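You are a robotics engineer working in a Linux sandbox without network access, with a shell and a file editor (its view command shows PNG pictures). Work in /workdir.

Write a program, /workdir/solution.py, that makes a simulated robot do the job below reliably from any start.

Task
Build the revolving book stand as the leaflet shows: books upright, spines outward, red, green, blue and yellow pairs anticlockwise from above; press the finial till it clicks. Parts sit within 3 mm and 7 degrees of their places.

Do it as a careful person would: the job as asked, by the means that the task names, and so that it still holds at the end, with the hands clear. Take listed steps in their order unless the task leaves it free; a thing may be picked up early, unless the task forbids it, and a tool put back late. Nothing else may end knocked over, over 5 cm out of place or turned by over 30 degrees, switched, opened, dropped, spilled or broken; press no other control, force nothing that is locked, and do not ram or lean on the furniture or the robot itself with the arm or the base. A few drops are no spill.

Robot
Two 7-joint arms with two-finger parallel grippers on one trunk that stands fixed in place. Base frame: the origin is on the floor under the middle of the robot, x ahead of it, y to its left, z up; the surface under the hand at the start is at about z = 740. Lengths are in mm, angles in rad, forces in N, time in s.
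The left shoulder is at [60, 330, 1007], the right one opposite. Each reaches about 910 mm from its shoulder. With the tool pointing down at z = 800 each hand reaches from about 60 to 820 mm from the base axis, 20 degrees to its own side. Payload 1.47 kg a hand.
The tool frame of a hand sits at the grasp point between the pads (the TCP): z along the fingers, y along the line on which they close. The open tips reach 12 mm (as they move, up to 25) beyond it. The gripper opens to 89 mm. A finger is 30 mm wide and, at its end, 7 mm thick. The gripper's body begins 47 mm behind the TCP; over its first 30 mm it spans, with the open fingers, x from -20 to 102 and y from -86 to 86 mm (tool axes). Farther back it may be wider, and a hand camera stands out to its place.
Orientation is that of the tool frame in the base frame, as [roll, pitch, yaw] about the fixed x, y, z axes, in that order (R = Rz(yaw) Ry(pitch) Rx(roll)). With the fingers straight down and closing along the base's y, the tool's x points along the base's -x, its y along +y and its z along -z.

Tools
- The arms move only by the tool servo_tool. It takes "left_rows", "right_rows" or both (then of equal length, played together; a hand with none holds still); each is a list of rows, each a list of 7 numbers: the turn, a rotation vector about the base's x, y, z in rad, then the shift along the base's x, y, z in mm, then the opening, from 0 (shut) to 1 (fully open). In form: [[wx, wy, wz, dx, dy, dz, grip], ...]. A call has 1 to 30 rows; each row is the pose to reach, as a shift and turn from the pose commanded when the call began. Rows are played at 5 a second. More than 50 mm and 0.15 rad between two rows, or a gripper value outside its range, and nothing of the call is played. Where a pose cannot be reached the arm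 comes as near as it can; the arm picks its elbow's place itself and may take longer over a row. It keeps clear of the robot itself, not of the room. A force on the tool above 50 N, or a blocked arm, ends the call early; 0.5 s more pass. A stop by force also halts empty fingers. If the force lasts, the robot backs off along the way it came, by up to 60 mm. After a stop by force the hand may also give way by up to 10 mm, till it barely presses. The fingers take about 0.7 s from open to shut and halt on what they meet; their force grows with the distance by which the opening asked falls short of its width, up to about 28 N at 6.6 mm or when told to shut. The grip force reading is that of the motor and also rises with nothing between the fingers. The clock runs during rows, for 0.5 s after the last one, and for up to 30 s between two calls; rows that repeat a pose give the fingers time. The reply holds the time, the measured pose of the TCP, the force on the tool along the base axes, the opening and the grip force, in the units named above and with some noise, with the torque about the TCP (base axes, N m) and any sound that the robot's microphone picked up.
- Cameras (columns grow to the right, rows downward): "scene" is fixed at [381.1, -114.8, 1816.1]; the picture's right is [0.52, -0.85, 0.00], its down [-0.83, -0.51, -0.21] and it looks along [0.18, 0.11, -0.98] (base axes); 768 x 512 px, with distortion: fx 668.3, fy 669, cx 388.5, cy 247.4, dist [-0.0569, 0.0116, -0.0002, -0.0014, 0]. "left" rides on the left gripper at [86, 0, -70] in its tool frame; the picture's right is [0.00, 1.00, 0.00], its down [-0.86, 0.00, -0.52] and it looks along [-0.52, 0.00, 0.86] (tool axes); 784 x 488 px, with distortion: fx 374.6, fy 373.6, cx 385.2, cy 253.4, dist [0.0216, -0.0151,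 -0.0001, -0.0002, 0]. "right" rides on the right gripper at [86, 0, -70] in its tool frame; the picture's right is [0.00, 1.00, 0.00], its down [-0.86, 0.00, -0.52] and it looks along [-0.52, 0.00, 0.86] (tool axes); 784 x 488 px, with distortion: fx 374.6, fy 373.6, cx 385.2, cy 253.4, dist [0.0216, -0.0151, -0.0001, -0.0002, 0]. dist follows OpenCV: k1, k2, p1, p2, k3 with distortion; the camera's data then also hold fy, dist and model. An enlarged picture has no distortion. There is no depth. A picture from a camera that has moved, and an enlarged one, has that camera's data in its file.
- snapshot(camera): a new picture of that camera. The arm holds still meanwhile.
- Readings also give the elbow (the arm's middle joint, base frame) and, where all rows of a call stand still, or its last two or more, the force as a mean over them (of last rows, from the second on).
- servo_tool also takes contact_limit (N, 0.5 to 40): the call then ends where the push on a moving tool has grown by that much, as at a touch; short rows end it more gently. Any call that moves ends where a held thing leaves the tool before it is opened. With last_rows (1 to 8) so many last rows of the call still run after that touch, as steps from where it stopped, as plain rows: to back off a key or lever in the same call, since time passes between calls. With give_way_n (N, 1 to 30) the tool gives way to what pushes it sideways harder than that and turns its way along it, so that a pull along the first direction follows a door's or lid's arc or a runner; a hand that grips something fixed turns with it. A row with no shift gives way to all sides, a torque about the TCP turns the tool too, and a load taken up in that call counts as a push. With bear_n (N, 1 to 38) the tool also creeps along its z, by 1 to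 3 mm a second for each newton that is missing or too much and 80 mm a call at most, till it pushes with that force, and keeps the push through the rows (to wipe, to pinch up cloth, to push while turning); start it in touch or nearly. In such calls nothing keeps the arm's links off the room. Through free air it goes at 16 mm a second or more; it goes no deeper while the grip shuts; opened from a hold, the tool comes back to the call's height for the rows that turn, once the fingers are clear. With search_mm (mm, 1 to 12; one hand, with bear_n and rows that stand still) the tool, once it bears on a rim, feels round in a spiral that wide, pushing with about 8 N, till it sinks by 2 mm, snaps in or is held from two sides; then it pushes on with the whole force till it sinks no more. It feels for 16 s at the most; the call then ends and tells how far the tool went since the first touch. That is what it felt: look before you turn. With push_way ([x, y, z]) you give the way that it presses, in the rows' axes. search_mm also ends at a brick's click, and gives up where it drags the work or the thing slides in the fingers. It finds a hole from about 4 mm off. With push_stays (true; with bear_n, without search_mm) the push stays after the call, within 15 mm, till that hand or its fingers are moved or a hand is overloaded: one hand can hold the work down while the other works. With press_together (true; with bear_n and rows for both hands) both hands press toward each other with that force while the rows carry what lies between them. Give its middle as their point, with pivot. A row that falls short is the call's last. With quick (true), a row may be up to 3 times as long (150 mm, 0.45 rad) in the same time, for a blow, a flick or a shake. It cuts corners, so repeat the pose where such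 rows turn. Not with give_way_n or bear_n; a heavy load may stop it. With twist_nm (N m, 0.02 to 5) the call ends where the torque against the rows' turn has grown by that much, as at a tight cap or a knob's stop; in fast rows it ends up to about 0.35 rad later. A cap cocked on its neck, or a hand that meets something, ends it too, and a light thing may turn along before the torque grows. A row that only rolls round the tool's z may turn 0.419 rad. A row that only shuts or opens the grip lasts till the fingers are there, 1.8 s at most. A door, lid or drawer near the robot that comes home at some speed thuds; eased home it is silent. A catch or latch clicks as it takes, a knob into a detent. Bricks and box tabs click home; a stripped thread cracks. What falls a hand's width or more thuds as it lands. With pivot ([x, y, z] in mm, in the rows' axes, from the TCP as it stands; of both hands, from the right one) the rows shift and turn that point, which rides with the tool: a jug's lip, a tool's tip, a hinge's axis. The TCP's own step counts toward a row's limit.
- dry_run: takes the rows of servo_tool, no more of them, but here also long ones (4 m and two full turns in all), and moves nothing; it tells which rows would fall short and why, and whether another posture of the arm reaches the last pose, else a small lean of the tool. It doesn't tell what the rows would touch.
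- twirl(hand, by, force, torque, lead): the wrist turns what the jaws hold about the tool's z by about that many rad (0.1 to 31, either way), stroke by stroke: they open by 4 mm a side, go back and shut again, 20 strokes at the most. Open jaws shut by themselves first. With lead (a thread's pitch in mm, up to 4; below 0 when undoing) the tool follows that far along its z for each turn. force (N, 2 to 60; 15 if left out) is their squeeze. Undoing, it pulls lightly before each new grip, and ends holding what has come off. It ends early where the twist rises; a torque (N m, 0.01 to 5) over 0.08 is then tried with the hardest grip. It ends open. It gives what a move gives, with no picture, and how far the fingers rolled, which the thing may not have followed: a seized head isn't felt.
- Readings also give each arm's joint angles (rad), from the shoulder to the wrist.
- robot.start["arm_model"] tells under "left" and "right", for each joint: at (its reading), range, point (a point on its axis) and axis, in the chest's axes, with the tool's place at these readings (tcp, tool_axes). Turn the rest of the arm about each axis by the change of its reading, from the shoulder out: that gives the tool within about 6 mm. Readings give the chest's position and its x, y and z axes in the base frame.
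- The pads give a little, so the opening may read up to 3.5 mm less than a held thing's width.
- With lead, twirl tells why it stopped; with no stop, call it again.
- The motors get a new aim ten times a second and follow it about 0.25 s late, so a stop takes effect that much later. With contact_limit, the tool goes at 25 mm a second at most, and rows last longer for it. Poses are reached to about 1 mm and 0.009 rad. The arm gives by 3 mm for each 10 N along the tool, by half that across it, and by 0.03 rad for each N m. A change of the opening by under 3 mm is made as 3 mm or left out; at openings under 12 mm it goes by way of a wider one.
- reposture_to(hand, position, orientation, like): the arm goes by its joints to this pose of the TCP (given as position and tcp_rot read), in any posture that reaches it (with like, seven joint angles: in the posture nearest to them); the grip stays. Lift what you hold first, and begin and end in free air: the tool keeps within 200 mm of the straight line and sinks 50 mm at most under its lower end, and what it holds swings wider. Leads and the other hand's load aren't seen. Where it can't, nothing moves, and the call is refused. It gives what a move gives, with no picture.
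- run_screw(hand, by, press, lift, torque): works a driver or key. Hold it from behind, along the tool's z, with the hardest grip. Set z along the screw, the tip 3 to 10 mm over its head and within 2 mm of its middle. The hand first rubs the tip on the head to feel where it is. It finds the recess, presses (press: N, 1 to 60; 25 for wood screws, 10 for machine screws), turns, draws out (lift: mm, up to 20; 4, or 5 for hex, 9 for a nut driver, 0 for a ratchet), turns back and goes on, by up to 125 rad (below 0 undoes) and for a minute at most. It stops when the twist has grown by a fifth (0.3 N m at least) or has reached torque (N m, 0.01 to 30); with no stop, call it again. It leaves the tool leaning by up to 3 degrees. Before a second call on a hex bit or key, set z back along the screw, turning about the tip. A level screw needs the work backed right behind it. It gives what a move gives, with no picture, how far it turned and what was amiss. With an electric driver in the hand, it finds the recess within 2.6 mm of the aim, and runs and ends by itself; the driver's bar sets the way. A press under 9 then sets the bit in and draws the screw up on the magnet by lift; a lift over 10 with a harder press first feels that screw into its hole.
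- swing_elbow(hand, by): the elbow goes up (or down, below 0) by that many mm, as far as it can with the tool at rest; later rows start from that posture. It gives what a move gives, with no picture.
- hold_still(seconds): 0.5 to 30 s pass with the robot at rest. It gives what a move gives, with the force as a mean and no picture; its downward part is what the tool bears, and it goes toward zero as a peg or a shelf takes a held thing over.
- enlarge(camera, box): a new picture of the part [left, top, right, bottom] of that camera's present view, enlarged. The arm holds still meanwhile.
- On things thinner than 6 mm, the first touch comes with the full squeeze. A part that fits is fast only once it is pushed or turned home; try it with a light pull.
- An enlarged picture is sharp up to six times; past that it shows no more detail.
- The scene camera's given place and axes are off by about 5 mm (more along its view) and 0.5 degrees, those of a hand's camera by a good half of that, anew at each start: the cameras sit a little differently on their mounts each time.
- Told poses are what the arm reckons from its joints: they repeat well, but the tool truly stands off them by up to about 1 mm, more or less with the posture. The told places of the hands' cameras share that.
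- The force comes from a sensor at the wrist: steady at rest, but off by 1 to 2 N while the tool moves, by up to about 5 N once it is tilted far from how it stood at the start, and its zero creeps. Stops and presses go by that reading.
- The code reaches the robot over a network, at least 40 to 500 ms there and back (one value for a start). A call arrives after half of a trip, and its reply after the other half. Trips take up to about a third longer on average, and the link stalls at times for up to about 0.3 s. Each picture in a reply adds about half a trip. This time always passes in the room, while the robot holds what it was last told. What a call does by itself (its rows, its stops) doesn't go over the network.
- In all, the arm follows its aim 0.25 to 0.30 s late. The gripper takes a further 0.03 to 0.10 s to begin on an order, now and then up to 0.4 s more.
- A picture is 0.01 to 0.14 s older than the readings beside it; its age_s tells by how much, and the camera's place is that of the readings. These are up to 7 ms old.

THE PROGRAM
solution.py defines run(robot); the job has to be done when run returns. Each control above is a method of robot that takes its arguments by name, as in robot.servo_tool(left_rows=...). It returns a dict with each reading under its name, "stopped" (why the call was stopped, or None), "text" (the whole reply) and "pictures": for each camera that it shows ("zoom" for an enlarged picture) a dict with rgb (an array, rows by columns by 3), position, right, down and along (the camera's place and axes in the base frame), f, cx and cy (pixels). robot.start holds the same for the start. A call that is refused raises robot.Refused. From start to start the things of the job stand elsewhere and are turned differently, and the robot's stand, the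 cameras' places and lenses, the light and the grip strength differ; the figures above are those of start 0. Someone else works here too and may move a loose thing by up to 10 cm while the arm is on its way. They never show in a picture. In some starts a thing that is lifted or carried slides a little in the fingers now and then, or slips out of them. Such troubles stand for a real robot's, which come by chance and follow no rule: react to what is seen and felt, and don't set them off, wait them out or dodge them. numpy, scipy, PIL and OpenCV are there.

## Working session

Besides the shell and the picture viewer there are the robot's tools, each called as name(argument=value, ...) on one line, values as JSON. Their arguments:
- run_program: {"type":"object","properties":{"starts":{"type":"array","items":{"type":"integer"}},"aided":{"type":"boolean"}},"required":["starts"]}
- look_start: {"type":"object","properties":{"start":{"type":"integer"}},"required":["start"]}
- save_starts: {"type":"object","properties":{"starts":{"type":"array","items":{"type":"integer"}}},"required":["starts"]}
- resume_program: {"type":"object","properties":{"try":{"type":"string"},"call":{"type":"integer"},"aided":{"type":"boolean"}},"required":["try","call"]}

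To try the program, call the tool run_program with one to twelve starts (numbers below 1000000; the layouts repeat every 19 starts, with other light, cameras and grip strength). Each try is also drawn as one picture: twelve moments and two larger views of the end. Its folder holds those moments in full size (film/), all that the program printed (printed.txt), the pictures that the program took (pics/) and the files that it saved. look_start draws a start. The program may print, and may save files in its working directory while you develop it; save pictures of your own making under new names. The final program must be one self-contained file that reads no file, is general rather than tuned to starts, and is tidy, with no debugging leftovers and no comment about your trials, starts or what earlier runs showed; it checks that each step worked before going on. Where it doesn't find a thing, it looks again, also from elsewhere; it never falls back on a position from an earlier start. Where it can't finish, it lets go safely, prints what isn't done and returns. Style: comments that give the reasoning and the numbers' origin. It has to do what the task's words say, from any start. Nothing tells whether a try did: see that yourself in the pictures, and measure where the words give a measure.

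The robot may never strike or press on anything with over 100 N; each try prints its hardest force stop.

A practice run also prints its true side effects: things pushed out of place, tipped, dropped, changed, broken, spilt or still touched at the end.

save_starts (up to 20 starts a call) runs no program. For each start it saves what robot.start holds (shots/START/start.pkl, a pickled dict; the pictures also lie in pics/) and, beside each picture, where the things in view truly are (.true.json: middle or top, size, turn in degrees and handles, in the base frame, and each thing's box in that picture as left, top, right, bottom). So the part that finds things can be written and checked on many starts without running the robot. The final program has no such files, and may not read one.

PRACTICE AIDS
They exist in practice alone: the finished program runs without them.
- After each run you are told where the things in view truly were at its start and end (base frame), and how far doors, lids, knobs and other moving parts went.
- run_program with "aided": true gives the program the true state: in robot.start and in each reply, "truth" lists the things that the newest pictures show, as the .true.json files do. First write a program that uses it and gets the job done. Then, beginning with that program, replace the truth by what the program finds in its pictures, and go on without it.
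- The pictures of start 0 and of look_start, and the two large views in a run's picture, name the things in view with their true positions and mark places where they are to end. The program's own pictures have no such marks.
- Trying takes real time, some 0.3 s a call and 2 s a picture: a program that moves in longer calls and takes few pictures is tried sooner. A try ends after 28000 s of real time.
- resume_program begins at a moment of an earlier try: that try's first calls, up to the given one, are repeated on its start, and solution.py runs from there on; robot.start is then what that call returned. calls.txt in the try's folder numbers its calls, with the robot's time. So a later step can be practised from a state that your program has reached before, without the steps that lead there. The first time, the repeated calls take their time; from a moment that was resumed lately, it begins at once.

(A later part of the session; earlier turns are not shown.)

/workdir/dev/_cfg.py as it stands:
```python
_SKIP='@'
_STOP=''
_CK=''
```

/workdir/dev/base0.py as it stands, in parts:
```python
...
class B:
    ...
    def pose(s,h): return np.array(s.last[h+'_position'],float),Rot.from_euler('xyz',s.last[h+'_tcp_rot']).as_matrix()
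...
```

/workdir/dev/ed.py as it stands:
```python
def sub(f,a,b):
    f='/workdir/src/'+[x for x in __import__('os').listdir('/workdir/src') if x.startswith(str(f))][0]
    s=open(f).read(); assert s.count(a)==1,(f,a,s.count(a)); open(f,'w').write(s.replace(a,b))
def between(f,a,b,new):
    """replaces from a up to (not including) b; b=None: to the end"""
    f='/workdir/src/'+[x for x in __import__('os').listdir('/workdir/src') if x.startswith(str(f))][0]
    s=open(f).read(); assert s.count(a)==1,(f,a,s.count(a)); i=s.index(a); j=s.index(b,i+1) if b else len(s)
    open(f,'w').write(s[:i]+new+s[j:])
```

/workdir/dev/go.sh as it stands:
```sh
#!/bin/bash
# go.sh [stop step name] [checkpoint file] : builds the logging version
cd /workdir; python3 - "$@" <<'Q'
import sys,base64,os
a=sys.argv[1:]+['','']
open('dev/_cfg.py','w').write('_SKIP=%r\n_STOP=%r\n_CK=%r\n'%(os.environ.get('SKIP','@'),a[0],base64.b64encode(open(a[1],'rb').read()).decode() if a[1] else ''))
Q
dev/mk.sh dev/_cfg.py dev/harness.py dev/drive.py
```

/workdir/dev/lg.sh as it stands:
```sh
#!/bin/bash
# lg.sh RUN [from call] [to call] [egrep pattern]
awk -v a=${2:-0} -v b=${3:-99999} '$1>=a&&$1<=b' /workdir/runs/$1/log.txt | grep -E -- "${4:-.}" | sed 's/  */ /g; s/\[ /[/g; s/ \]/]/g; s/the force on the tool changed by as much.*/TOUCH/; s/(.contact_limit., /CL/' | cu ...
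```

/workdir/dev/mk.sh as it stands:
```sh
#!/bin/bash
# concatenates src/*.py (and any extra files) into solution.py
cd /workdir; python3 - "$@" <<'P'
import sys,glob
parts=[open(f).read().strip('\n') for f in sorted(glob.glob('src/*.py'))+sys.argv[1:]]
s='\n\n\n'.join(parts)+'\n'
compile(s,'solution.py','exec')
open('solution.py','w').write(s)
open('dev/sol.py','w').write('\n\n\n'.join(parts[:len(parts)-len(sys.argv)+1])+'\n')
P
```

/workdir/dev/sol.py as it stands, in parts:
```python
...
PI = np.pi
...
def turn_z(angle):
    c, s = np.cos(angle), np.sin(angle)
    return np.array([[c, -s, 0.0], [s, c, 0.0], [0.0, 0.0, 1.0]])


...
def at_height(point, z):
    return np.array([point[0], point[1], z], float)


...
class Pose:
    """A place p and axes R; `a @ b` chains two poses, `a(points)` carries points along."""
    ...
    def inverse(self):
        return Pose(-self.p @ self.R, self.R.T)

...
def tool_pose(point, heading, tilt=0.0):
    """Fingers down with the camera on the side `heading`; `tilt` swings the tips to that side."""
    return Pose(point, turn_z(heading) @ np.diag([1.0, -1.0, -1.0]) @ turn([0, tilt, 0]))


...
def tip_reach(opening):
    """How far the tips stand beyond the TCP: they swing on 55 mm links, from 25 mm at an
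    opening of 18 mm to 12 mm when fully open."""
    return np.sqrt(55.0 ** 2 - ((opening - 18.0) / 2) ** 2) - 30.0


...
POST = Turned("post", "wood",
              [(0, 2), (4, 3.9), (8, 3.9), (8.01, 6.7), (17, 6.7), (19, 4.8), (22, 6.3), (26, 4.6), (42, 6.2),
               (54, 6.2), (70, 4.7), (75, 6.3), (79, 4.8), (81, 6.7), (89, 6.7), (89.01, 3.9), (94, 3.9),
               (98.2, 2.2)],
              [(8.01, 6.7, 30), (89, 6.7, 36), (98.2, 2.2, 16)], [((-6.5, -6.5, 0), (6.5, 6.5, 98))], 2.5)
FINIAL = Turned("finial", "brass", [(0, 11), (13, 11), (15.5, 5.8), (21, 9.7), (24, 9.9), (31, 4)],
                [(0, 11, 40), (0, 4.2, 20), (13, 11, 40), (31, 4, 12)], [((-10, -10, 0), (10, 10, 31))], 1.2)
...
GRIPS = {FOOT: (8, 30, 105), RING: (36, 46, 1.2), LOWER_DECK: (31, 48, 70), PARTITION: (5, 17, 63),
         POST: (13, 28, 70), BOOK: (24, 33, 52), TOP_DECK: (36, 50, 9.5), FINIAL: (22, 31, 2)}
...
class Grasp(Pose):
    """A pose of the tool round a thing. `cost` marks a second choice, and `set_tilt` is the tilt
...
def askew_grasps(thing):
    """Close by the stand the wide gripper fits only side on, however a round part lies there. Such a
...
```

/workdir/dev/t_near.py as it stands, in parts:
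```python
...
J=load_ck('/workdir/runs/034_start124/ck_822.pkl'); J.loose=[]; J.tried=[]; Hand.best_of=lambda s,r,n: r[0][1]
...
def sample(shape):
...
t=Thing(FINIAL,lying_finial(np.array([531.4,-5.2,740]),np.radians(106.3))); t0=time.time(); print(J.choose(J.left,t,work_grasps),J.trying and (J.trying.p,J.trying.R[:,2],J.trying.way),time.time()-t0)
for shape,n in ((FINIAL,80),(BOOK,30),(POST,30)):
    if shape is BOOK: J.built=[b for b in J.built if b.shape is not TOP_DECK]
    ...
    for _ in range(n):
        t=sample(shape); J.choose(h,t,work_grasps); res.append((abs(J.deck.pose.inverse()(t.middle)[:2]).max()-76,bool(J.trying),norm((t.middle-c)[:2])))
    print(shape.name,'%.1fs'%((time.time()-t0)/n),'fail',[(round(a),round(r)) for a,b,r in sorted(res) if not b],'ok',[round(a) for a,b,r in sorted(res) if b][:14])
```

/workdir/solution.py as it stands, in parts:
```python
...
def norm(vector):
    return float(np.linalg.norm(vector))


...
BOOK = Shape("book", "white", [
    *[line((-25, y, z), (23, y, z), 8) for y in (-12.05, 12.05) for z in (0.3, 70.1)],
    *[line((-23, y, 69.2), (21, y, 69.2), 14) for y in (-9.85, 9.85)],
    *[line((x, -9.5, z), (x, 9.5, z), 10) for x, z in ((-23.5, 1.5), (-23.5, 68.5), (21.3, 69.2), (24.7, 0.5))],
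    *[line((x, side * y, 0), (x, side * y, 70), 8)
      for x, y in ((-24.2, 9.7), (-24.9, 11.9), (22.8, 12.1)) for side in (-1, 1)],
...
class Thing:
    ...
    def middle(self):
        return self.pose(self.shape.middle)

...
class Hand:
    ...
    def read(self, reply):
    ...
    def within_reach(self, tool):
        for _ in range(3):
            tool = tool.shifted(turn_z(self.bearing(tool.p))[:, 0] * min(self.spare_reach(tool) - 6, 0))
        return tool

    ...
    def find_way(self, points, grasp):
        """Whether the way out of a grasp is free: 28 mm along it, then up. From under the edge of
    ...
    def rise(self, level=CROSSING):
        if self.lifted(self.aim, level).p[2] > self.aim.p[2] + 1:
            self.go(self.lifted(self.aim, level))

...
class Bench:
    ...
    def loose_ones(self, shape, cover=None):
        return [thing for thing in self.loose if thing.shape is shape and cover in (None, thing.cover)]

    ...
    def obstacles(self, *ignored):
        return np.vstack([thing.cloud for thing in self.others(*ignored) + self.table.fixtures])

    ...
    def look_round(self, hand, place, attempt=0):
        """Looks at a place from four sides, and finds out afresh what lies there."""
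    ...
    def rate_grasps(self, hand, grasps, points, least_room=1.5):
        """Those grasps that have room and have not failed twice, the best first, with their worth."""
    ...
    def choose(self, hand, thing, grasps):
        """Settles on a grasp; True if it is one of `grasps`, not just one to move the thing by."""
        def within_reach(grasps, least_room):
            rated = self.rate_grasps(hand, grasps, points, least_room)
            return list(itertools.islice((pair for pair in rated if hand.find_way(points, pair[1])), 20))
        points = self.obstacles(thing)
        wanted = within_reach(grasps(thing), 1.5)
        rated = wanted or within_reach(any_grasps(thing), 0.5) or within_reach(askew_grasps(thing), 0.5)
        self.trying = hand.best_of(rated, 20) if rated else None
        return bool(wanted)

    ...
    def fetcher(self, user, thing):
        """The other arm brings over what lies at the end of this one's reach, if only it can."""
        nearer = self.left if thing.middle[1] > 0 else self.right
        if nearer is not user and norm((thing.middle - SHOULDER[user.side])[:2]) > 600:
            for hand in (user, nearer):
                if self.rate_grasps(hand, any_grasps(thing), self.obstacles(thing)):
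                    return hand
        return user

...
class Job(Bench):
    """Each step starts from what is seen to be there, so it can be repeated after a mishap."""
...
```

```bash
cd /workdir && sed -n 150,248p src/12_shapes.py
```

```text
WEIGHTS = {FOOT: 11.5, LOWER_DECK: 3.0, TOP_DECK: 1.7}    # N, by the wrist's sensor; the rest weigh under 1


def tray(name, x, y, racks):
    """The rim stands only 3 mm above the tray's floor, so it counts as barring fingers from outside only."""
    rim = [((-x, a, 0), (x, a + 5, 7)) for a in (-y, y - 5)] + [((a, -y, 0), (a + 5, y, 7)) for a in (-x, x - 5)]
    return Shape(name, "pale", [], rim + racks)


RACK_SLOTS = (-130, -88, -46, -4)
TRAYS = [tray("left tray", 170, 145, [((x - 8, -110, 8), (x + 8, -70, 23)) for x in RACK_SLOTS]),
         tray("right tray", 135, 125, [((-110, -105, 8), (-80, 105, 18))])]
# What the trays' racks are made to hold.
RACKED = {TRAYS[0]: [(PARTITION, upright([x, -90, 8], PI / 2)) for x in RACK_SLOTS],
          TRAYS[1]: [(POST, upright([-95, y, 10])) for y in (-84, -28, 28, 84)]}
LEAFLET = Shape("leaflet", "any", [], [((0, -210, 0), (2, 210, 330))])
LEAFLET_LEAN = 0.555


def finger_boxes(opening):
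    """The fingers' bulk in the tool frame, as one hand's camera shows the other hand."""
    gap, tip = opening / 2, tip_reach(opening)
    finger = [((-15, gap, tip - 42), (15, gap + 6.5, tip)),                  # the thin end
              ((-8.5, gap, tip - 18), (8.5, gap + 15, tip - 7.5)),           # the rib on its back
              ((-15, gap, tip - 52), (15, gap + 15, tip - 18)),
              ((-15, gap, tip - 55), (15, gap + 20, tip - 41)),              # the linkage
              ((-15, gap + 3, tip - 75), (15, gap + 36, tip - 52)),
              ((-15, gap + 20, tip - 85), (15, min(gap + 60, 86), tip - 62))]
    return finger + [((low[0], -high[1], low[2]), (high[0], -low[1], high[2])) for low, high in finger]


PADS = np.array([0.0, 0.0, 18.0])    # the middle of a grip
# Palm, wrist, camera and the camera's bracket.
BODY_BOXES = [((-28, -60, -85), (28, 60, -47)), ((-53, -55, -300), (42, 55, -83)),
              ((74, -16, -100), (110, 16, -58)), ((30, -10, -130), (90, 10, -80))]


def clearance(points, tool, opening):
    """The gap between the hand at a pose and the nearest of these points."""
    return gaps_to(points, tool, finger_boxes(opening) + BODY_BOXES).min()


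def lowest(pose, boxes):
    return pose(np.vstack([box_corners(box) for box in boxes]))[:, 2].min()


class Thing:
    """A part and where it was last seen or put."""

    def __init__(self, shape, pose, cover=None):
        self.shape, self.pose, self.cover = shape, pose, cover
        self.home = None    # where it was last taken from
        self.seat = None    # its pose on the lower deck, once it is there

    def at(self, pose):
        return Thing(self.shape, pose, self.cover)

    @property
    def colours(self):
        return [self.shape.colour, self.cover] if self.cover else [self.shape.colour]

    @property
    def cloud(self):
        return self.pose(self.shape.cloud)

    @property
    def middle(self):
        return self.pose(self.shape.middle)

    @property
    def bottom(self):
        return self.cloud[:, 2].min()

    @property
    def top(self):
        return self.cloud[:, 2].max()

    @property
    def stands(self):
        return self.pose.R[2, 2] > 0.85

    @property
    def slant(self):
        """The turn, in its own axes, that would lay it flat on its lowest face."""
        up = self.pose.R[2]
        return np.cross(np.sign(up) * (abs(up) == abs(up).max()), up)

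    def turn_by(self, vector):
        self.pose = nudged(self.pose, np.r_[0, 0, 0, vector], self.shape.middle)

    def simplify(self):
        """Of poses that look alike, takes the one with z upward and, for a turned part, y level."""
        if self.shape in SAME_UPSIDE_DOWN and self.pose.R[2, 2] < -0.1:
            self.turn_by([0, PI, 0])
        if isinstance(self.shape, Turned) and not self.stands:
            self.turn_by([0, 0, np.arctan2(-self.pose.R[2, 1], -self.pose.R[2, 0])])

    def __str__(self):
        return f"{self.cover} {self.shape.name}" if self.cover else self.shape.name
```

```bash
cd /workdir/dev && export OMP_NUM_THREADS=1 OPENBLAS_NUM_THREADS=1 && python3 - <<'E'
from ed import *
between(25,'def askew_grasps',None,'''def askew_grasps(thing):
    """Close by the stand the wide gripper fits only side on, however a round part lies there. Such a
    pinch turns the part or holds it askew, so it serves only to get it out into the open."""
    if thing.shape not in (POST, FINIAL) or thing.top > thing.bottom + 35:
        return []
    grasps, width, cloud = [], GRIPS[thing.shape][0], thing.cloud
    for along, heading, tilt, ahead in itertools.product((0, -32, 32) if thing.shape is POST else (-8, 7),
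                                                         np.arange(24) * PI / 12, (-0.4, 0, 1.05), (0, -9, 9, 15)):
        place = thing.middle + along * thing.pose.R[:, 2] + ahead * turn_z(heading)[:, 0]
        tips = tool_pose(at_height(place, thing.bottom + 1.2 + 15 * abs(np.sin(tilt))), heading, tilt)
        x, y, z = tips.inverse()(cloud).T
        between = abs(y[(abs(x) < 17) & (z < 2)])
        if len(between) > 8 and between.max() < 35:
            opening = 2 * between.max() + 9
            grasps.append(Grasp(tips @ Pose([0, 0, -tip_reach(width)]), width, opening,
                                0.2 * opening + 2 * abs(tilt) + 0.7 * abs(ahead), tilt, askew=True))
    return grasps
''')
E
cd /workdir && dev/mk.sh && cd dev && time python3 t_near.py
```

```text
False (array([534.7 ,  -0.26, 772.55]), array([-0.39, -0.22, -0.9 ]), array([0.39, 0.22, 0.9 ])) 0.4258139133453369
finial 1.4s fail [(-4, 89), (-3, 101), (0, 89), (7, 114), (7, 95), (9, 100), (11, 106), (13, 116), (15, 104), (20, 120), (25, 102), (28, 137), (30, 142), (38, 135)] ok [-10, -7, -2, 4, 5, 7, 10, 10, 12, 13, 13, 14, 16, 17]
book 1.1s fail [] ok [-2, -1, 15, 17, 18, 19, 28, 29, 31, 31, 35, 40, 41, 47]
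post 0.8s fail [] ok [-9, -4, 4, 6, 12, 12, 21, 22, 26, 27, 29, 31, 34, 42]
real	2m48.361s
user	2m48.267s
sys	0m0.052s
```

```bash
cd /workdir/dev && export OMP_NUM_THREADS=1 OPENBLAS_NUM_THREADS=1 && python3 - <<'E'
from ed import *
sub(25,'def askew_grasps(thing):','def askew_grasps(thing, spindle):')
sub(25,'''or thing.top > thing.bottom + 35:
''','''or thing.top > thing.bottom + 35 or norm(thing.middle - spindle) > 190:
''')
sub(30,'''        rated = wanted or within_reach(any_grasps(thing), 0.5) or within_reach(askew_grasps(thing), 0.5)
''','''        rated = wanted or within_reach(any_grasps(thing), 0.5) or within_reach(askew_grasps(thing, self.spindle), 0.5)
''')
sub(30,'''            for hand in (user, nearer):
                if self.rate_grasps(hand, any_grasps(thing), self.obstacles(thing)):
                    return hand
''','''            points = self.obstacles(thing)
            for grasps, hand in itertools.product((any_grasps(thing), askew_grasps(thing, self.spindle)), (user, nearer)):
                if any(hand.find_way(points, grasp) for _, grasp in self.rate_grasps(hand, grasps, points)):
                    return hand
''')
s=open('t_near.py').read().replace("t=sample(shape); J.choose(h,t,work_grasps)","t=sample(shape); J.choose(J.fetcher(h,t),t,work_grasps)").replace("((FINIAL,80),(BOOK,30),(POST,30))","((FINIAL,80),)")
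open('t_near3.py','w').write(s)
E
cd /workdir && dev/mk.sh && cd dev && time python3 t_near3.py
cat > x_resync.py <<'E'
Grasp.by_touch=0.0; Grasp.askew=False
_w=Job.work
def _w2(s,steps):
    for h in (s.left,s.right):
        h.thing=None; h.read(s.robot.start); h.aim=h.pose; h.asked_opening=h.opening
    _pre(s)
    return _w(s,steps)
Job.work=_w2
def _pre(s):
    f=s.loose_ones(FINIAL)[0]; s.left.rise(); s.loose.remove(f); s.look_round(s.left,np.array([535.,-19,750]))
E
cat > x_askew.py <<'E'
_ag=any_grasps
def any_grasps(thing,rests=None):
    return [] if thing.shape is FINIAL and norm(thing.middle[:2]-(447,-92))<170 else _ag(thing,rests)
E
cd /workdir; dev/go.sh "" runs/034_start124/ck_822.pkl; dev/mk.sh dev/_cfg.py dev/harness.py dev/drive.py dev/x_resync.py; ls -la solution.py
```

```text
False (array([534.7 ,  -0.26, 772.55]), array([-0.39, -0.22, -0.9 ]), array([0.39, 0.22, 0.9 ])) 0.446624755859375
finial 1.9s fail [] ok [-10, -7, -4, -3, -2, 0, 4, 5, 7, 7, 7, 9, 10, 10]
-rw-r--r-- 1 agent agent 4401492 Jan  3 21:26 solution.py
real	2m33.598s
user	2m33.452s
sys	0m0.068s
```

resume_program(try="034_start124", call=903)

```text
start 124: the program ran to its end; ended at 1586 s after 125 calls; force stops 0; side effects: none; picture: runs/035_start124/film.png
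truly, at the start (base frame, mm): weighted foot middle [447.0, -92.0, 818.0], turned -87.0 degrees; bearing ring middle [297.0, 4.0, 744.0], turned 33.0 degrees; lower deck middle [518.0, 243.0, 795.0], turned -90.0 degrees; top deck middle [352.0, 243.0, 759.0], turned -90.0 degrees; partition middle [305.0, 95.0, 792.0], turned -90.0 degrees; turned post middle [330.0, -241.0, 799.0], turned -90.0 degrees; miniature book middle [505.0, -296.0, 783.0], turned -87.0 degrees; miniature book middle [278.0, -476.0, 775.0], turned 27.0 degrees; partition middle [347.0, 95.0, 792.0], turned -90.0 degrees; turned post middle [330.0, -297.0, 799.0], turned -90.0 degrees; miniature book middle [413.0, -238.0, 783.0], turned -94.0 degrees; miniature book middle [592.0, -353.0, 775.0], turned 6.0 degrees; partition middle [389.0, 95.0, 792.0], turned -90.0 degrees; turned post middle [330.0, -353.0, 799.0], turned -90.0 degrees; miniature book middle [445.0, -351.0, 783.0], turned -24.0 degrees; miniature book middle [505.0, -238.0, 783.0], turned -92.0 degrees
truly, at the end (base frame, mm): weighted foot middle [447.0, -92.0, 818.0], turned -87.0 degrees; lower deck middle [447.0, -92.0, 813.0], turned -88.0 degrees; top deck middle [447.0, -92.0, 873.0], turned -88.0 degrees; partition middle [403.0, -80.0, 815.0], turned 2.0 degrees; turned post middle [380.0, -30.0, 821.0], turned 160.0 degrees; miniature book middle [404.0, -133.0, 816.0], turned -88.0 degrees; miniature book middle [402.0, -101.0, 816.0], turned -88.0 degrees; turned post middle [384.0, -159.0, 821.0], turned 69.0 degrees; partition middle [435.0, -136.0, 815.0], turned -88.0 degrees; turned post middle [514.0, -154.0, 821.0], turned 8.0 degrees; finial middle [447.0, -92.0, 900.0], turned 31.0 degrees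; polishing cloth middle [554.0, -635.0, 767.0], its own corners [[538.0, -620.0, 741.0], [576.0, -727.0, 748.0], [577.0, -575.0, 792.0], [576.0, -517.0, 741.0]], 19% lying open; book board middle [425.0, -325.0, 749.0], turned -90.0 degrees
the finial, attempt 1: the finial slipped out of the fingers
```

```bash
cd /workdir && W=230 dev/lg.sh 035_start124 822 960 'PRINT|PICK|STEP|RESTOCK|SEE_FINIAL' | head -40;  dev/mk.sh dev/_cfg.py dev/harness.py dev/drive.py dev/x_resync.py dev/x_askew.py
```

```text
838 1382 RESTOCK missing [] 3 finial [536. -19. 751.] 106 up [-0.99 -0. -0.11]
838 1382 STEP the finial
848 1406 PICK finial [535.3 -18.86 752.14] yaw 106.72 lean [-16.65 72.5] up [-1. -0. -0.09] bottom 740.00 grasp [534.66 -0.89 772.18] yaw -163.28 lean [-23.14 -11.74] w 31.00 room 1.49 cost 10.43 set -0.45
875 1456 PICK finial [639.14 313.47 752.84] yaw 60.96 lean [28.79 60.15] up [-0.99 0. -0.13] bottom 740.00 grasp [646.62 326.95 770.86] yaw -119.04 lean [-7.6 -13.78] w 22.00 room 13.40 cost 0.00 set 0.00
885 1474 PRINT the finial, attempt 1: the finial slipped out of the fingers
894 1488 RESTOCK missing [] 3 finial [643. 306. 751.] 65 up [-0.99 0. -0.11]
900 1513 PICK finial [643.1 305.75 752.78] yaw 64.89 lean [24.91 63.97] up [-0.99 0. -0.12] bottom 740.00 grasp [649.63 319.67 770.85] yaw -115.11 lean [-6.58 -14.15] w 22.00 room 15.00 cost 0.00 set 0.00
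928 1558 SEE_FINIAL 1.00
944 1579 SEE_FINIAL 1.00
```

resume_program(try="034_start124", call=903)

```text
start 124: the program ran to its end; ended at 1420 s after 36 calls; force stops 0; side effects: none; picture: runs/036_start124/film.png
truly, at the start (base frame, mm): weighted foot middle [447.0, -92.0, 818.0], turned -87.0 degrees; bearing ring middle [297.0, 4.0, 744.0], turned 33.0 degrees; lower deck middle [518.0, 243.0, 795.0], turned -90.0 degrees; top deck middle [352.0, 243.0, 759.0], turned -90.0 degrees; partition middle [305.0, 95.0, 792.0], turned -90.0 degrees; turned post middle [330.0, -241.0, 799.0], turned -90.0 degrees; miniature book middle [505.0, -296.0, 783.0], turned -87.0 degrees; miniature book middle [278.0, -476.0, 775.0], turned 27.0 degrees; partition middle [347.0, 95.0, 792.0], turned -90.0 degrees; turned post middle [330.0, -297.0, 799.0], turned -90.0 degrees; miniature book middle [413.0, -238.0, 783.0], turned -94.0 degrees; miniature book middle [592.0, -353.0, 775.0], turned 6.0 degrees; partition middle [389.0, 95.0, 792.0], turned -90.0 degrees; turned post middle [330.0, -353.0, 799.0], turned -90.0 degrees; miniature book middle [445.0, -351.0, 783.0], turned -24.0 degrees; miniature book middle [505.0, -238.0, 783.0], turned -92.0 degrees
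truly, at the end (base frame, mm): weighted foot middle [447.0, -92.0, 818.0], turned -87.0 degrees; lower deck middle [447.0, -92.0, 813.0], turned -88.0 degrees; top deck middle [448.0, -92.0, 873.0], turned -88.0 degrees; partition middle [403.0, -80.0, 815.0], turned 2.0 degrees; turned post middle [380.0, -29.0, 821.0], turned 160.0 degrees; miniature book middle [404.0, -133.0, 816.0], turned -89.0 degrees; miniature book middle [402.0, -101.0, 816.0], turned -88.0 degrees; turned post middle [384.0, -159.0, 821.0], turned 69.0 degrees; partition middle [435.0, -136.0, 815.0], turned -88.0 degrees; turned post middle [514.0, -155.0, 821.0], turned 8.0 degrees; turned post middle [510.0, -25.0, 821.0], turned -43.0 degrees; finial middle [447.0, -92.0, 900.0], turned -159.0 degrees; polishing cloth middle [554.0, -635.0, 767.0], its own corners [[538.0, -620.0, 741.0], [576.0, -727.0, 748.0], [577.0, -575.0, 792.0], [576.0, -517.0, 741.0]], 19% lying open; book board middle [425.0, -325.0, 749.0], turned -90.0 degrees
```

```bash
cd /workdir && W=200 dev/lg.sh 036_start124 822 960 '.' | head -70; cat runs/036_start124/printed.txt | head; tail -40 runs/036_start124/calls.txt | head -8
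```

```text
823 1344 . l swi 1 [0 0 0] -> [427.6, -93.4, 961.5] F [-2.9, -2.4, -2.7] o 22.00 j357 [-0.07 -1.69 2.46] 
824 1351 . l ser 20 [59.2 64.9 -0.4] -> [487.2, -27.9, 960.4] F [1.0, 1.1, 1.0] o 88.90 j357 [1.66 -0.71 -1.49] 
825 1354 . l ser 16 [44.5 48.7 -0.3] -> [525.9, 14.8, 960.8] F [0.4, -0.1, 0.1] o 88.90 j357 [2.04 -1.52 -3.06] 
826 1359 . l ser 20 [2.5 2.8 -0.4] CL8) -> [528.0, 16.9, 959.3] F [0.2, -0.2, 0.5] o 88.90 j357 [2.03 -1.49 -0.25] 
827 1364 . l ser 20 [2.4 2.8 -0.3] CL8) -> [530.9, 20.4, 959.3] F [0.2, -0.4, 0.1] o 88.90 j357 [1.95 -1.43 2.53] 
828 1365 . l ser 4 [0.4 0.4 -0.1] CL8) -> [530.8, 20.0, 959.5] F [-0.4, 0.2, 0.1] o 88.90 j357 [1.95 -1.42 2.95] 
830 1368 . l ser 7 [-220.4 144.7 47.1] -> [310.6, 164.8, 1006.7] F [0.2, -0.2, 0.6] o 88.90 j357 [2.3 -0.77 3.06] 
831 1370 . l swi 1 [0 0 0] -> [310.5, 164.5, 1007.3] F [-0.3, 0.0, 0.5] o 88.90 j357 [2.81 -0.21 2.46] 
832 1374 . l rep 1 [0 0 0] -> [310.8, 164.8, 1007.5] F [0.0, -0.4, 0.7] o 88.90 j357 [0.02 0.01 2.24] 
833 1377 . l ser 12 [263.8 -178.9 -47.] -> [574.9, -13.5, 959.9] F [0.0, -0.4, 0.9] o 88.90 j357 [0.01 -0.01 0.73] 
835 1382 . l ser 13 [-33. -44.9 0.] -> [541.5, -58.7, 959.9] F [0.0, 0.0, 0.5] o 88.90 j357 [0.28 -0.15 -0.64] 
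837 1385 . l ser 12 [-45.7 31.2 0.] -> [495.4, -26.9, 959.5] F [0.3, -0.4, 0.4] o 88.90 j357 [0.51 -0.18 -2.13] 
838 1385 fit#0 top deck [0, 1, 2, 3] s=0.71 [447.41 -92.66 861.34] yaw 2.18 lean [-0.4 -0.14] step [0.58 -0.56 0.53] [0.32 -0.04 0.02]
838 1385 fit#1 finial [0, 1, 2, 3] s=0.20 [549.56 -197.09 737.66] yaw 0.00 lean [0.03 0.] step [2.56 -1.09 -2.34] [-0. 0.03 0.]
838 1385 fit#2 finial [0, 1, 2, 3] s=0.20 [549.55 -197.08 737.69] yaw 0.00 lean [0.03 0.] step [2.56 -1.08 -2.31] [-0. 0.03 0.]
838 1385 fit#3 finial [0, 1, 2, 3] s=0.24 [524.61 -196.01 744.09] yaw -9.35 lean [78.71 -9.41] step [9.18 -2.55 -7.64] [9.41 -0.02 0.]
838 1385 fit#4 finial [0, 1, 2, 3] s=0.21 [552.17 -214.96 746.65] yaw 98.96 lean [-9.26 79.51] step [5.7 -4.17 -2.68] [-39.13 -0.02 -0.]
838 1385 fit#5 finial [0, 1, 2, 3] s=0.16 [558.12 -207.64 754.86] yaw 126.65 lean [-36.47 52.82] step [-2.27 -2. -2.] [-6.69 -0.01 0.]
838 1385 fit#6 finial [0, 1, 2, 3] s=0.19 [557.89 -191.8 743.71] yaw -173.12 lean [-80.66 -6.93] step [8.29 -2.33 3.94] [-6.93 -0.02 0.]
838 1385 fit#7 finial [0, 1, 2, 3] s=0.13 [559.56 -183.65 746.04] yaw -129.46 lean [-39.29 -50.02] step [6.65 2.14 -2.47] [9.51 0.01 0.]
838 1385 fit#8 finial [0, 1, 2, 3] s=0.24 [526.05 -186.81 750.99] yaw 2.21 lean [86.18 2.49] step [1.88 0.18 -12.56] [-62.35 -0.03 -0.]
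838 1385 fit#9 finial [0, 1, 2, 3] s=0.22 [445.06 -81.65 892.28] yaw -139.69 lean [21.39 -67.57] step [-0.51 -2.21 5.17] [-7.51 11.05 -0.]
838 1385 fit#10 finial [0, 1, 2, 3] s=0.27 [445.63 -81.56 888.07] yaw 13.68 lean [18.67 -71.21] step [-0.87 -5.21 4.76] [-2.19 8.27 -0.]
838 1385 fit#11 finial [0, 1, 2, 3] s=0.00 [372.68 -58.43 812.17] yaw 38.38 lean [-7.9 -7.53] step [0. 0. 0.] [0. 0. 0.]
838 1385 fit#12 finial [0, 1, 2, 3] s=0.00 [370.56 -60.45 812.46] yaw 38.29 lean [-0.05 -0.05] step [0. 0. 0.] [0. 0. 0.]
838 1385 fit#13 finial [0, 1, 2, 3] s=0.00 [367.37 -65.1 770.44] yaw -45.42 lean [-2.22 10.03] step [0. 0. 0.] [0. 0. 0.]
838 1385 fit#14 finial [0, 1, 2, 3] s=0.00 [366.77 -62.41 770.19] yaw -45.00 lean [-0.01 0.05] step [0. 0. 0.] [0. 0. 0.]
838 1385 fit#15 finial [0, 1, 2, 3] s=0.00 [387.69 -71.97 794.85] yaw -35.23 lean [-54.1 35.17] step [0. 0. 0.] [0. 0. 0.]
838 1385 fit#16 finial [0, 1, 2, 3] s=0.00 [387.78 -72.01 793.15] yaw -35.32 lean [-54.68 35.32] step [0. 0. 0.] [0. 0. 0.]
838 1385 fit#17 finial [0, 1, 2, 3] s=0.00 [386.25 -73.41 794.9] yaw 15.98 lean [-50.43 38.65] step [0. 0. 0.] [0. 0. 0.]
838 1385 fit#18 finial [0, 1, 2, 3] s=0.00 [386.29 -73.55 792.96] yaw 15.98 lean [-50.67 39.33] step [0. 0. 0.] [0. 0. 0.]
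838 1385 fit#19 finial [0, 1, 2, 3] s=0.00 [387.28 -73.63 794.54] yaw -7.15 lean [-53.16 36.48] step [0. 0. 0.] [0. 0. 0.]
838 1385 fit#20 finial [0, 1, 2, 3] s=0.00 [387.27 -73.72 793.35] yaw -7.15 lean [-53.09 36.91] step [0. 0. 0.] [0. 0. 0.]
838 1385 fit#21 finial [0, 1, 2, 3] s=0.00 [503.97 -146.57 756.16] yaw 171.62 lean [-54.04 30.25] step [0. 0. 0.] [0. 0. 0.]
838 1385 fit#22 finial [0, 1, 2, 3] s=0.00 [503.73 -148.17 751.85] yaw 171.62 lean [-52.58 37.39] step [0. 0. 0.] [0. 0. 0.]
838 1385 fit#23 finial [0, 1, 2, 3] s=0.00 [504.11 -139.38 754.32] yaw 169.09 lean [-75.67 9.42] step [0. 0. 0.] [0. 0. 0.]
838 1385 fit#24 finial [0, 1, 2, 3] s=0.00 [504.35 -139.6 751.47] yaw 169.75 lean [-79.75 10.25] step [0. 0. 0.] [0. 0. 0.]
838 1385 fit#25 finial [0, 1, 2, 3] s=0.00 [477.07 -127.27 750.15] yaw -14.41 lean [53.19 -32.86] step [0. 0. 0.] [0. 0. 0.]
838 1385 fit#26 finial [0, 1, 2, 3] s=0.00 [477.41 -125.97 753.79] yaw -14.41 lean [51.17 -38.81] step [0. 0. 0.] [0. 0. 0.]
838 1385 fit#27 finial [0, 1, 2, 3] s=0.00 [500.98 -146.89 759.02] yaw -32.24 lean [-51.36 29.42] step [0. 0. 0.] [0. 0. 0.]
838 1385 fit#28 finial [0, 1, 2, 3] s=0.00 [501.99 -147.54 753.2] yaw -32.20 lean [-57.79 32.2] step [0. 0. 0.] [0. 0. 0.]
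838 1385 fit#29 finial [0, 1, 2, 3] s=0.00 [470.07 -140.56 758.48] yaw 24.37 lean [74.55 7.62] step [0. 0. 0.] [0. 0. 0.]
838 1385 fit#30 finial [0, 1, 2, 3] s=0.00 [469.54 -139.39 755.2] yaw 24.37 lean [86.55 3.26] step [0. 0. 0.] [0. 0. 0.]
838 1385 RESTOCK missing [('finial', None)] 3 
838 1385 STEP the finial
839 1391 . l ser 2 [0. 0. 6.1] -> [495.7, -27.0, 965.7] F [0.2, -0.1, 0.5] o 88.90 j357 [0.51 -0.18 -2.13] 
840 1395 . l ser 17 [-48.4 -65.5 0.] -> [447.6, -93.3, 966.3] F [0.3, -0.5, 0.7] o 49.70 j357 [0.27 -0.1 0.07] 
841 1395 fit#31 finial [4] s=0.93 [446.36 -91.88 885.11] yaw -0.00 lean [-0.14 0.31] step [-1.05 0.78 1.11] [-0.31 -0.14 0.]
841 1395 SEE_FINIAL 1.00
842 1396 . l ser 1 [0. 0. 0.] -> [447.5, -93.2, 966.1] F [0.2, -0.5, 0.8] o 0.00 j357 [0.28 -0.1 0.07] 
843 1398 . l ser 4 [0. 0. -18.] CL4) -> [447.3, -92.5, 948.0] F [0.2, -0.2, 0.7] o 0.00 j357 [0.27 -0.1 0.07] 
844 1400 . l ser 11 [0. 0. -14.] CL4) -> [447.5, -93.0, 941.3] F [-0.3, -0.2, 1.4] o 0.00 j357 [0.27 -0.11 0.07] {'stopped': "stopped in row 9 (left hand): TOUCH
845 1402 . l ser 3 [-0.1 0. -2.] -> [447.7, -93.2, 941.2] F [-0.6, 0.5, 4.4] o 0.00 j357 [0.27 -0.11 0.07] 
846 1403 . l ser 3 [-0.1 0.2 -2.] -> [447.8, -93.0, 941.2] F [-1.2, 0.1, 6.8] o 0.00 j357 [0.27 -0.11 0.07] 
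847 1404 . l ser 3 [-0.2 0.1 -2.] -> [447.8, -93.1, 941.2] F [-1.2, 0.5, 9.4] o 0.00 j357 [0.27 -0.11 0.07] 
848 1406 . l ser 3 [-0.2 0.2 -2.] -> [448.0, -93.2, 941.1] F [-2.1, 1.7, 12.3] o 0.00 j357 [0.27 -0.11 0.07] 
849 1407 . l ser 3 [-0.3 0.3 -2.] -> [447.8, -93.1, 941.1] F [-1.4, 1.3, 14.6] o 0.00 j357 [0.27 -0.11 0.07] 
850 1408 . l ser 3 [-0.2 0.3 -2.] -> [447.9, -93.3, 941.1] F [-2.0, 2.0, 17.2] o 0.00 j357 [0.27 -0.11 0.07] 
851 1409 . l ser 3 [-0.3 0.4 -2.] -> [447.8, -93.1, 941.0] F [-1.8, 1.3, 19.4] o 0.00 j357 [0.27 -0.11 0.07] 
852 1411 . l ser 3 [-0.3 0.3 -2.] -> [448.0, -93.3, 940.9] F [-1.5, 1.3, 21.7] o 0.00 j357 [0.27 -0.11 0.07] 
853 1412 . l ser 3 [-0.3 0.3 -2.] -> [447.6, -92.8, 940.2] F [-1.7, 2.1, 23.6] o 0.00 j357 [0.27 -0.11 0.07] {'heard': 'snap'}
854 1414 . l ser 5 [2. -2.1 42.7] -> [447.6, -92.7, 966.3] F [0.4, -0.3, 0.6] o 0.00 j357 [0.28 -0.1 0.07] 
855 1415 . l ser 2 [-0.1 0.1 -0.] -> [447.7, -92.7, 966.2] F [0.4, -0.3, 0.5] o 50.40 j357 [0.28 -0.1 0.07] 
856 1415 fit#32 finial [5] s=0.93 [446.62 -91.98 884.08] yaw -0.00 lean [-0.08 0.27] step [-0.79 0.68 0.08] [-0.27 -0.08 0.]
856 1415 SEE_FINIAL 1.00
857 1419 . l ser 17 [-147.4 662.7 93.9] -> [299.3, 570.8, 1059.8] F [0.2, -0.5, 0.8] o 50.40 j357 [-0.56 -0.29 -0.49] 
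858 1420 . r ser 2 [0.2 -0.1 0.1] -> [299.8, -569.9, 1059.9] F [-1.4, 0.0, -0.3] o 11.90 j357 [-0.39 -0.2 -0.59] 
900 1336.2 s dry_run
901 1337.8 s servo_tool
902 1338.8 s swing_elbow
903 1343.1 s servo_tool
904 1344.2 s swing_elbow
905 1350.9 s servo_tool
906 1354.4 s servo_tool
907 1359.1 s servo_tool
```

View /workdir/runs/036_start124/film.png

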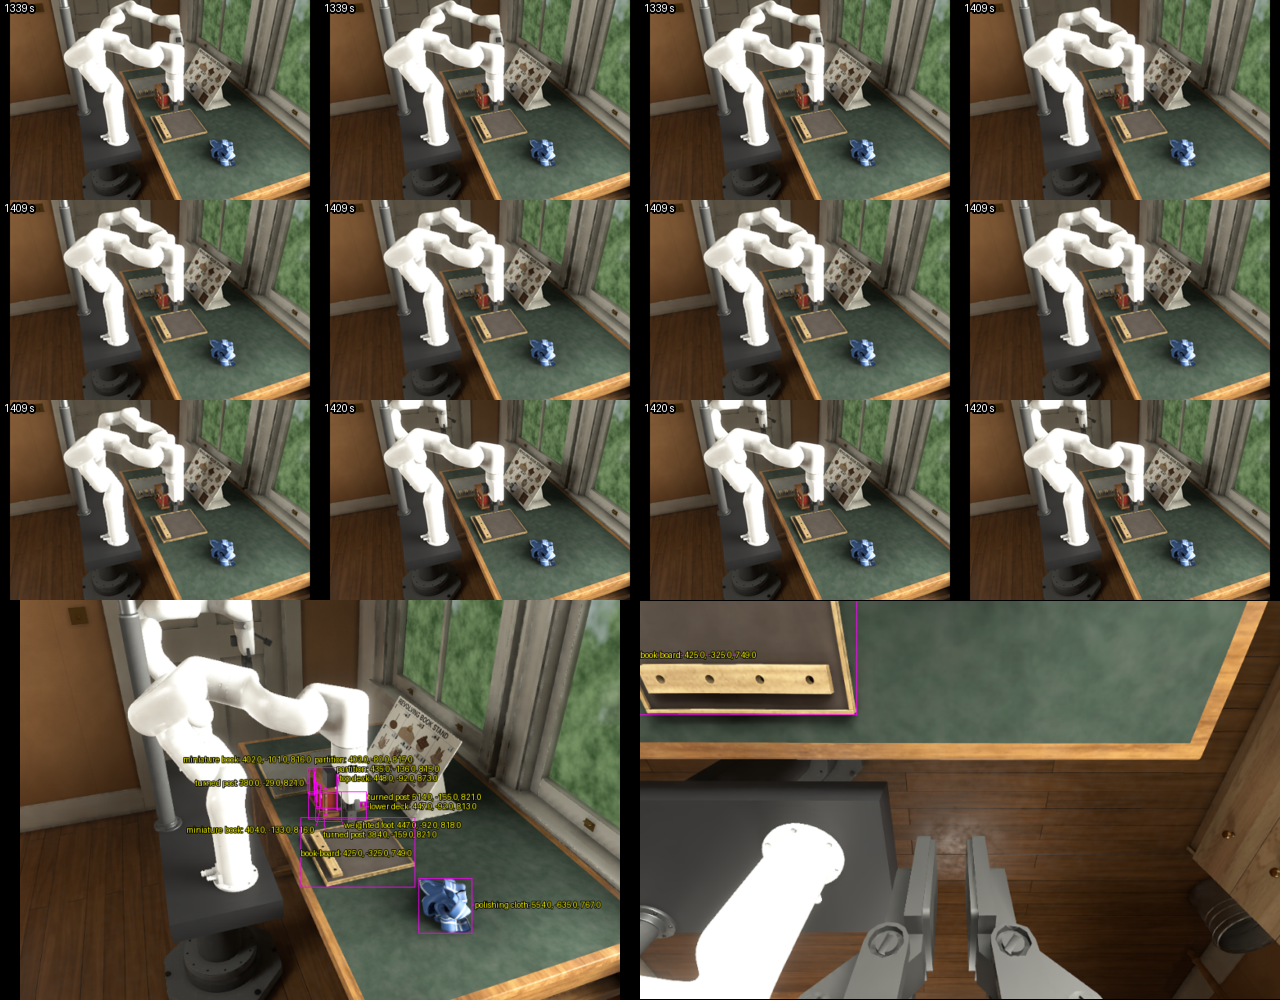

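resume_program(try="034_start124", call=913)

```text
start 124: the program ran to its end; ended at 1596 s after 121 calls; force stops 0; side effects: none; picture: runs/037_start124/film.png
truly, at the start (base frame, mm): weighted foot middle [447.0, -92.0, 818.0], turned -87.0 degrees; bearing ring middle [297.0, 4.0, 744.0], turned 33.0 degrees; lower deck middle [518.0, 243.0, 795.0], turned -90.0 degrees; top deck middle [352.0, 243.0, 759.0], turned -90.0 degrees; partition middle [305.0, 95.0, 792.0], turned -90.0 degrees; turned post middle [330.0, -241.0, 799.0], turned -90.0 degrees; miniature book middle [505.0, -296.0, 783.0], turned -87.0 degrees; miniature book middle [278.0, -476.0, 775.0], turned 27.0 degrees; partition middle [347.0, 95.0, 792.0], turned -90.0 degrees; turned post middle [330.0, -297.0, 799.0], turned -90.0 degrees; miniature book middle [413.0, -238.0, 783.0], turned -94.0 degrees; miniature book middle [592.0, -353.0, 775.0], turned 6.0 degrees; partition middle [389.0, 95.0, 792.0], turned -90.0 degrees; turned post middle [330.0, -353.0, 799.0], turned -90.0 degrees; miniature book middle [445.0, -351.0, 783.0], turned -24.0 degrees; miniature book middle [505.0, -238.0, 783.0], turned -92.0 degrees
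truly, at the end (base frame, mm): weighted foot middle [447.0, -92.0, 818.0], turned -87.0 degrees; lower deck middle [447.0, -92.0, 813.0], turned -88.0 degrees; top deck middle [448.0, -92.0, 873.0], turned -88.0 degrees; partition middle [403.0, -80.0, 815.0], turned 2.0 degrees; turned post middle [380.0, -29.0, 821.0], turned 160.0 degrees; miniature book middle [404.0, -133.0, 816.0], turned -89.0 degrees; miniature book middle [402.0, -101.0, 816.0], turned -88.0 degrees; turned post middle [384.0, -159.0, 821.0], turned 69.0 degrees; partition middle [435.0, -136.0, 815.0], turned -88.0 degrees; turned post middle [514.0, -155.0, 821.0], turned 8.0 degrees; finial middle [447.0, -92.0, 900.0], turned -133.0 degrees; polishing cloth middle [554.0, -635.0, 767.0], its own corners [[538.0, -620.0, 741.0], [576.0, -727.0, 748.0], [577.0, -575.0, 792.0], [576.0, -517.0, 741.0]], 19% lying open; book board middle [425.0, -325.0, 749.0], turned -90.0 degrees
the finial, attempt 1: the finial slipped out of the fingers
```

```bash
cd /workdir && W=210 dev/lg.sh 037_start124 822 960 'PRINT|PICK|STEP|RESTOCK|SEE_FINIAL' | head -40; W=150 dev/lg.sh 037_start124 843 868 ' \. ' | head -40
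```

```text
832 1381 RESTOCK missing [] 3 finial [433. 27. 752.] -133 up [-0.99 -0. -0.11]
832 1381 STEP the finial
841 1408 PICK finial [433.54 27.44 752.82] yaw -132.76 lean [-42.35 -46.75] up [-0.99 0. -0.12] bottom 740.00 grasp [418.39 20.78 770.03] yaw -90.00 lean [-0. -22.92] w 22.00 room 11.68 cost 11.89 set -0.40
870 1465 PICK finial [658.68 318.92 752.85] yaw 144.50 lean [-53.86 35.18] up [-0.99 0. -0.13] bottom 740.00 grasp [646.13 327.88 770.87] yaw -35.50 lean [12.84 -9.12] w 22.00 room 15.00 cost 0.00 set 0.00
880 1483 PRINT the finial, attempt 1: the finial slipped out of the fingers
890 1498 RESTOCK missing [] 3 finial [665. 315. 751.] 145 up [-0.99 -0. -0.1]
896 1526 PICK finial [665.05 315.46 752.83] yaw 146.12 lean [-55.45 33.58] up [-0.99 -0. -0.13] bottom 740.00 grasp [652.26 324.05 770.86] yaw -33.88 lean [13.06 -8.73] w 22.00 room 15.00 cost 0.00 set 0.00
924 1568 SEE_FINIAL 1.00
940 1589 SEE_FINIAL 1.00
843 1416 . l ser 4 [0.3 7.5 3.7] -> [418.4, 21.4, 950.2] F [0.0, 0.1, 1.1] o 55.40 j357 [0.11 0.5 1.84] 
844 1416 . l swi 1 [0 0 0] -> [418.3, 21.2, 950.0] F [0.1, -0.1, 1.0] o 55.40 j357 [0.11 0.49 1.84] 
845 1421 . l ser 20 [-0. -0.1 -97.] CL5) -> [418.6, 20.8, 852.3] F [0.4, -0.4, 1.0] o 55.40 j357 [0.13 0.65 1.66] 
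846 1424 . l ser 11 [-0. 0. -53.3] CL5) -> [418.6, 21.0, 799.7] F [0.1, -0.2, 1.1] o 55.40 j357 [0.09 0.81 1.49] 
847 1426 . l ser 6 [-0. 0. -29.6] CL5) -> [418.7, 21.1, 770.6] F [0.3, 0.0, 1.2] o 55.40 j357 [0.13 0.9 1.4] 
848 1427 . l ser 1 [0. 0. 0.] -> [418.6, 20.4, 770.6] F [0.4, 0.2, 0.9] o 30.20 j357 [0.13 0.9 1.4] 
850 1429 . l ser 2 [0. 0. 4.] -> [418.4, 21.6, 773.5] F [0.0, 0.1, 0.2] o 30.20 j357 [0.13 0.89 1.41] 
851 1430 . l ser 2 [0. 0. 7.9] -> [418.3, 21.3, 781.9] F [0.3, -0.4, 0.2] o 30.20 j357 [0.12 0.87 1.44] 
852 1431 . l ser 3 [0. 0. 15.8] -> [418.6, 21.1, 797.8] F [-0.2, 0.0, 0.4] o 30.20 j357 [0.1 0.81 1.49] 
854 1433 . l ser 5 [0. 0. 154.] -> [418.4, 20.9, 952.1] F [0.0, -0.1, 0.6] o 30.20 j357 [0.04 0.48 1.85] 
855 1434 . l swi 1 [0 0 0] -> [418.3, 20.8, 951.7] F [-0.1, 0.0, 0.6] o 30.20 j357 [0.04 0.48 1.85] 
856 1438 . l ser 13 [225.9 305.1 -0.1] -> [644.4, 326.0, 951.3] F [0.9, 0.4, 0.4] o 30.20 j357 [-0.12 0.09 -0.02] 
857 1442 . l ser 20 [3.7 -0. -98.1] CL6) -> [648.1, 325.8, 853.5] F [0.8, 0.6, 0.6] o 30.20 j357 [-0.11 0.09 -0.03] 
858 1445 . l ser 12 [2.2 -0.1 -58.9] CL6) -> [649.7, 325.7, 794.6] F [0.8, 0.5, 0.6] o 30.20 j357 [-0.11 0.09 -0.03] 
859 1446 . l ser 2 [-0. 0. -2.] -> [650.0, 325.6, 792.4] F [0.6, 0.8, 0.4] o 30.20 j357 [-0.11 0.09 -0.03] 
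860 1448 . l ser 7 [0. 0. -9.] CL3) -> [650.2, 325.8, 783.5] F [0.7, 0.6, 0.4] o 30.20 j357 [-0.11 0.09 -0.03] 
861 1450 . l ser 2 [0. 0. -8.9] CL6) -> [649.9, 326.0, 774.4] F [0.9, 0.5, 0.4] o 30.20 j357 [-0.11 0.09 -0.03] 
862 1451 . l ser 6 [0. 0. -7.8] CL3) -> [650.2, 325.9, 770.8] F [0.6, 0.7, 1.2] o 30.20 j357 [-0.11 0.09 -0.03] {'stopped': "stopped in row 6 (left ha
863 1453 . l ser 1 [0. 0. 0.] -> [650.2, 325.9, 770.8] F [0.6, 0.6, 0.8] o 55.10 j357 [-0.1 0.09 -0.04] 
864 1454 . l ser 4 [0. 0. 30.] -> [650.1, 325.4, 800.9] F [0.9, 0.8, 0.5] o 55.10 j357 [-0.11 0.08 -0.04] 
865 1456 . l ser 5 [-5.2 0. 149.1] -> [645.1, 325.8, 950.2] F [1.1, 0.1, 0.7] o 55.10 j357 [-0.1 0.07 -0.03] 
866 1460 . l ser 19 [-25.4 -36.9 -4.] -> [619.3, 288.8, 945.6] F [0.0, -0.5, 0.5] o 31.30 j357 [-0.44 0.16 2.37] 
868 1463 . l ser 3 [30.9 36. 0.1] -> [650.6, 325.0, 945.5] F [0.5, -0.3, 0.8] o 31.30 j357 [-0.46 0.22 2.39] 
```

```bash
cd /workdir && cp -r src keep/src_038 && dev/go.sh && ls -la solution.py
```

```text
-rw-r--r-- 1 agent agent 126314 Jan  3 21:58 solution.py
```

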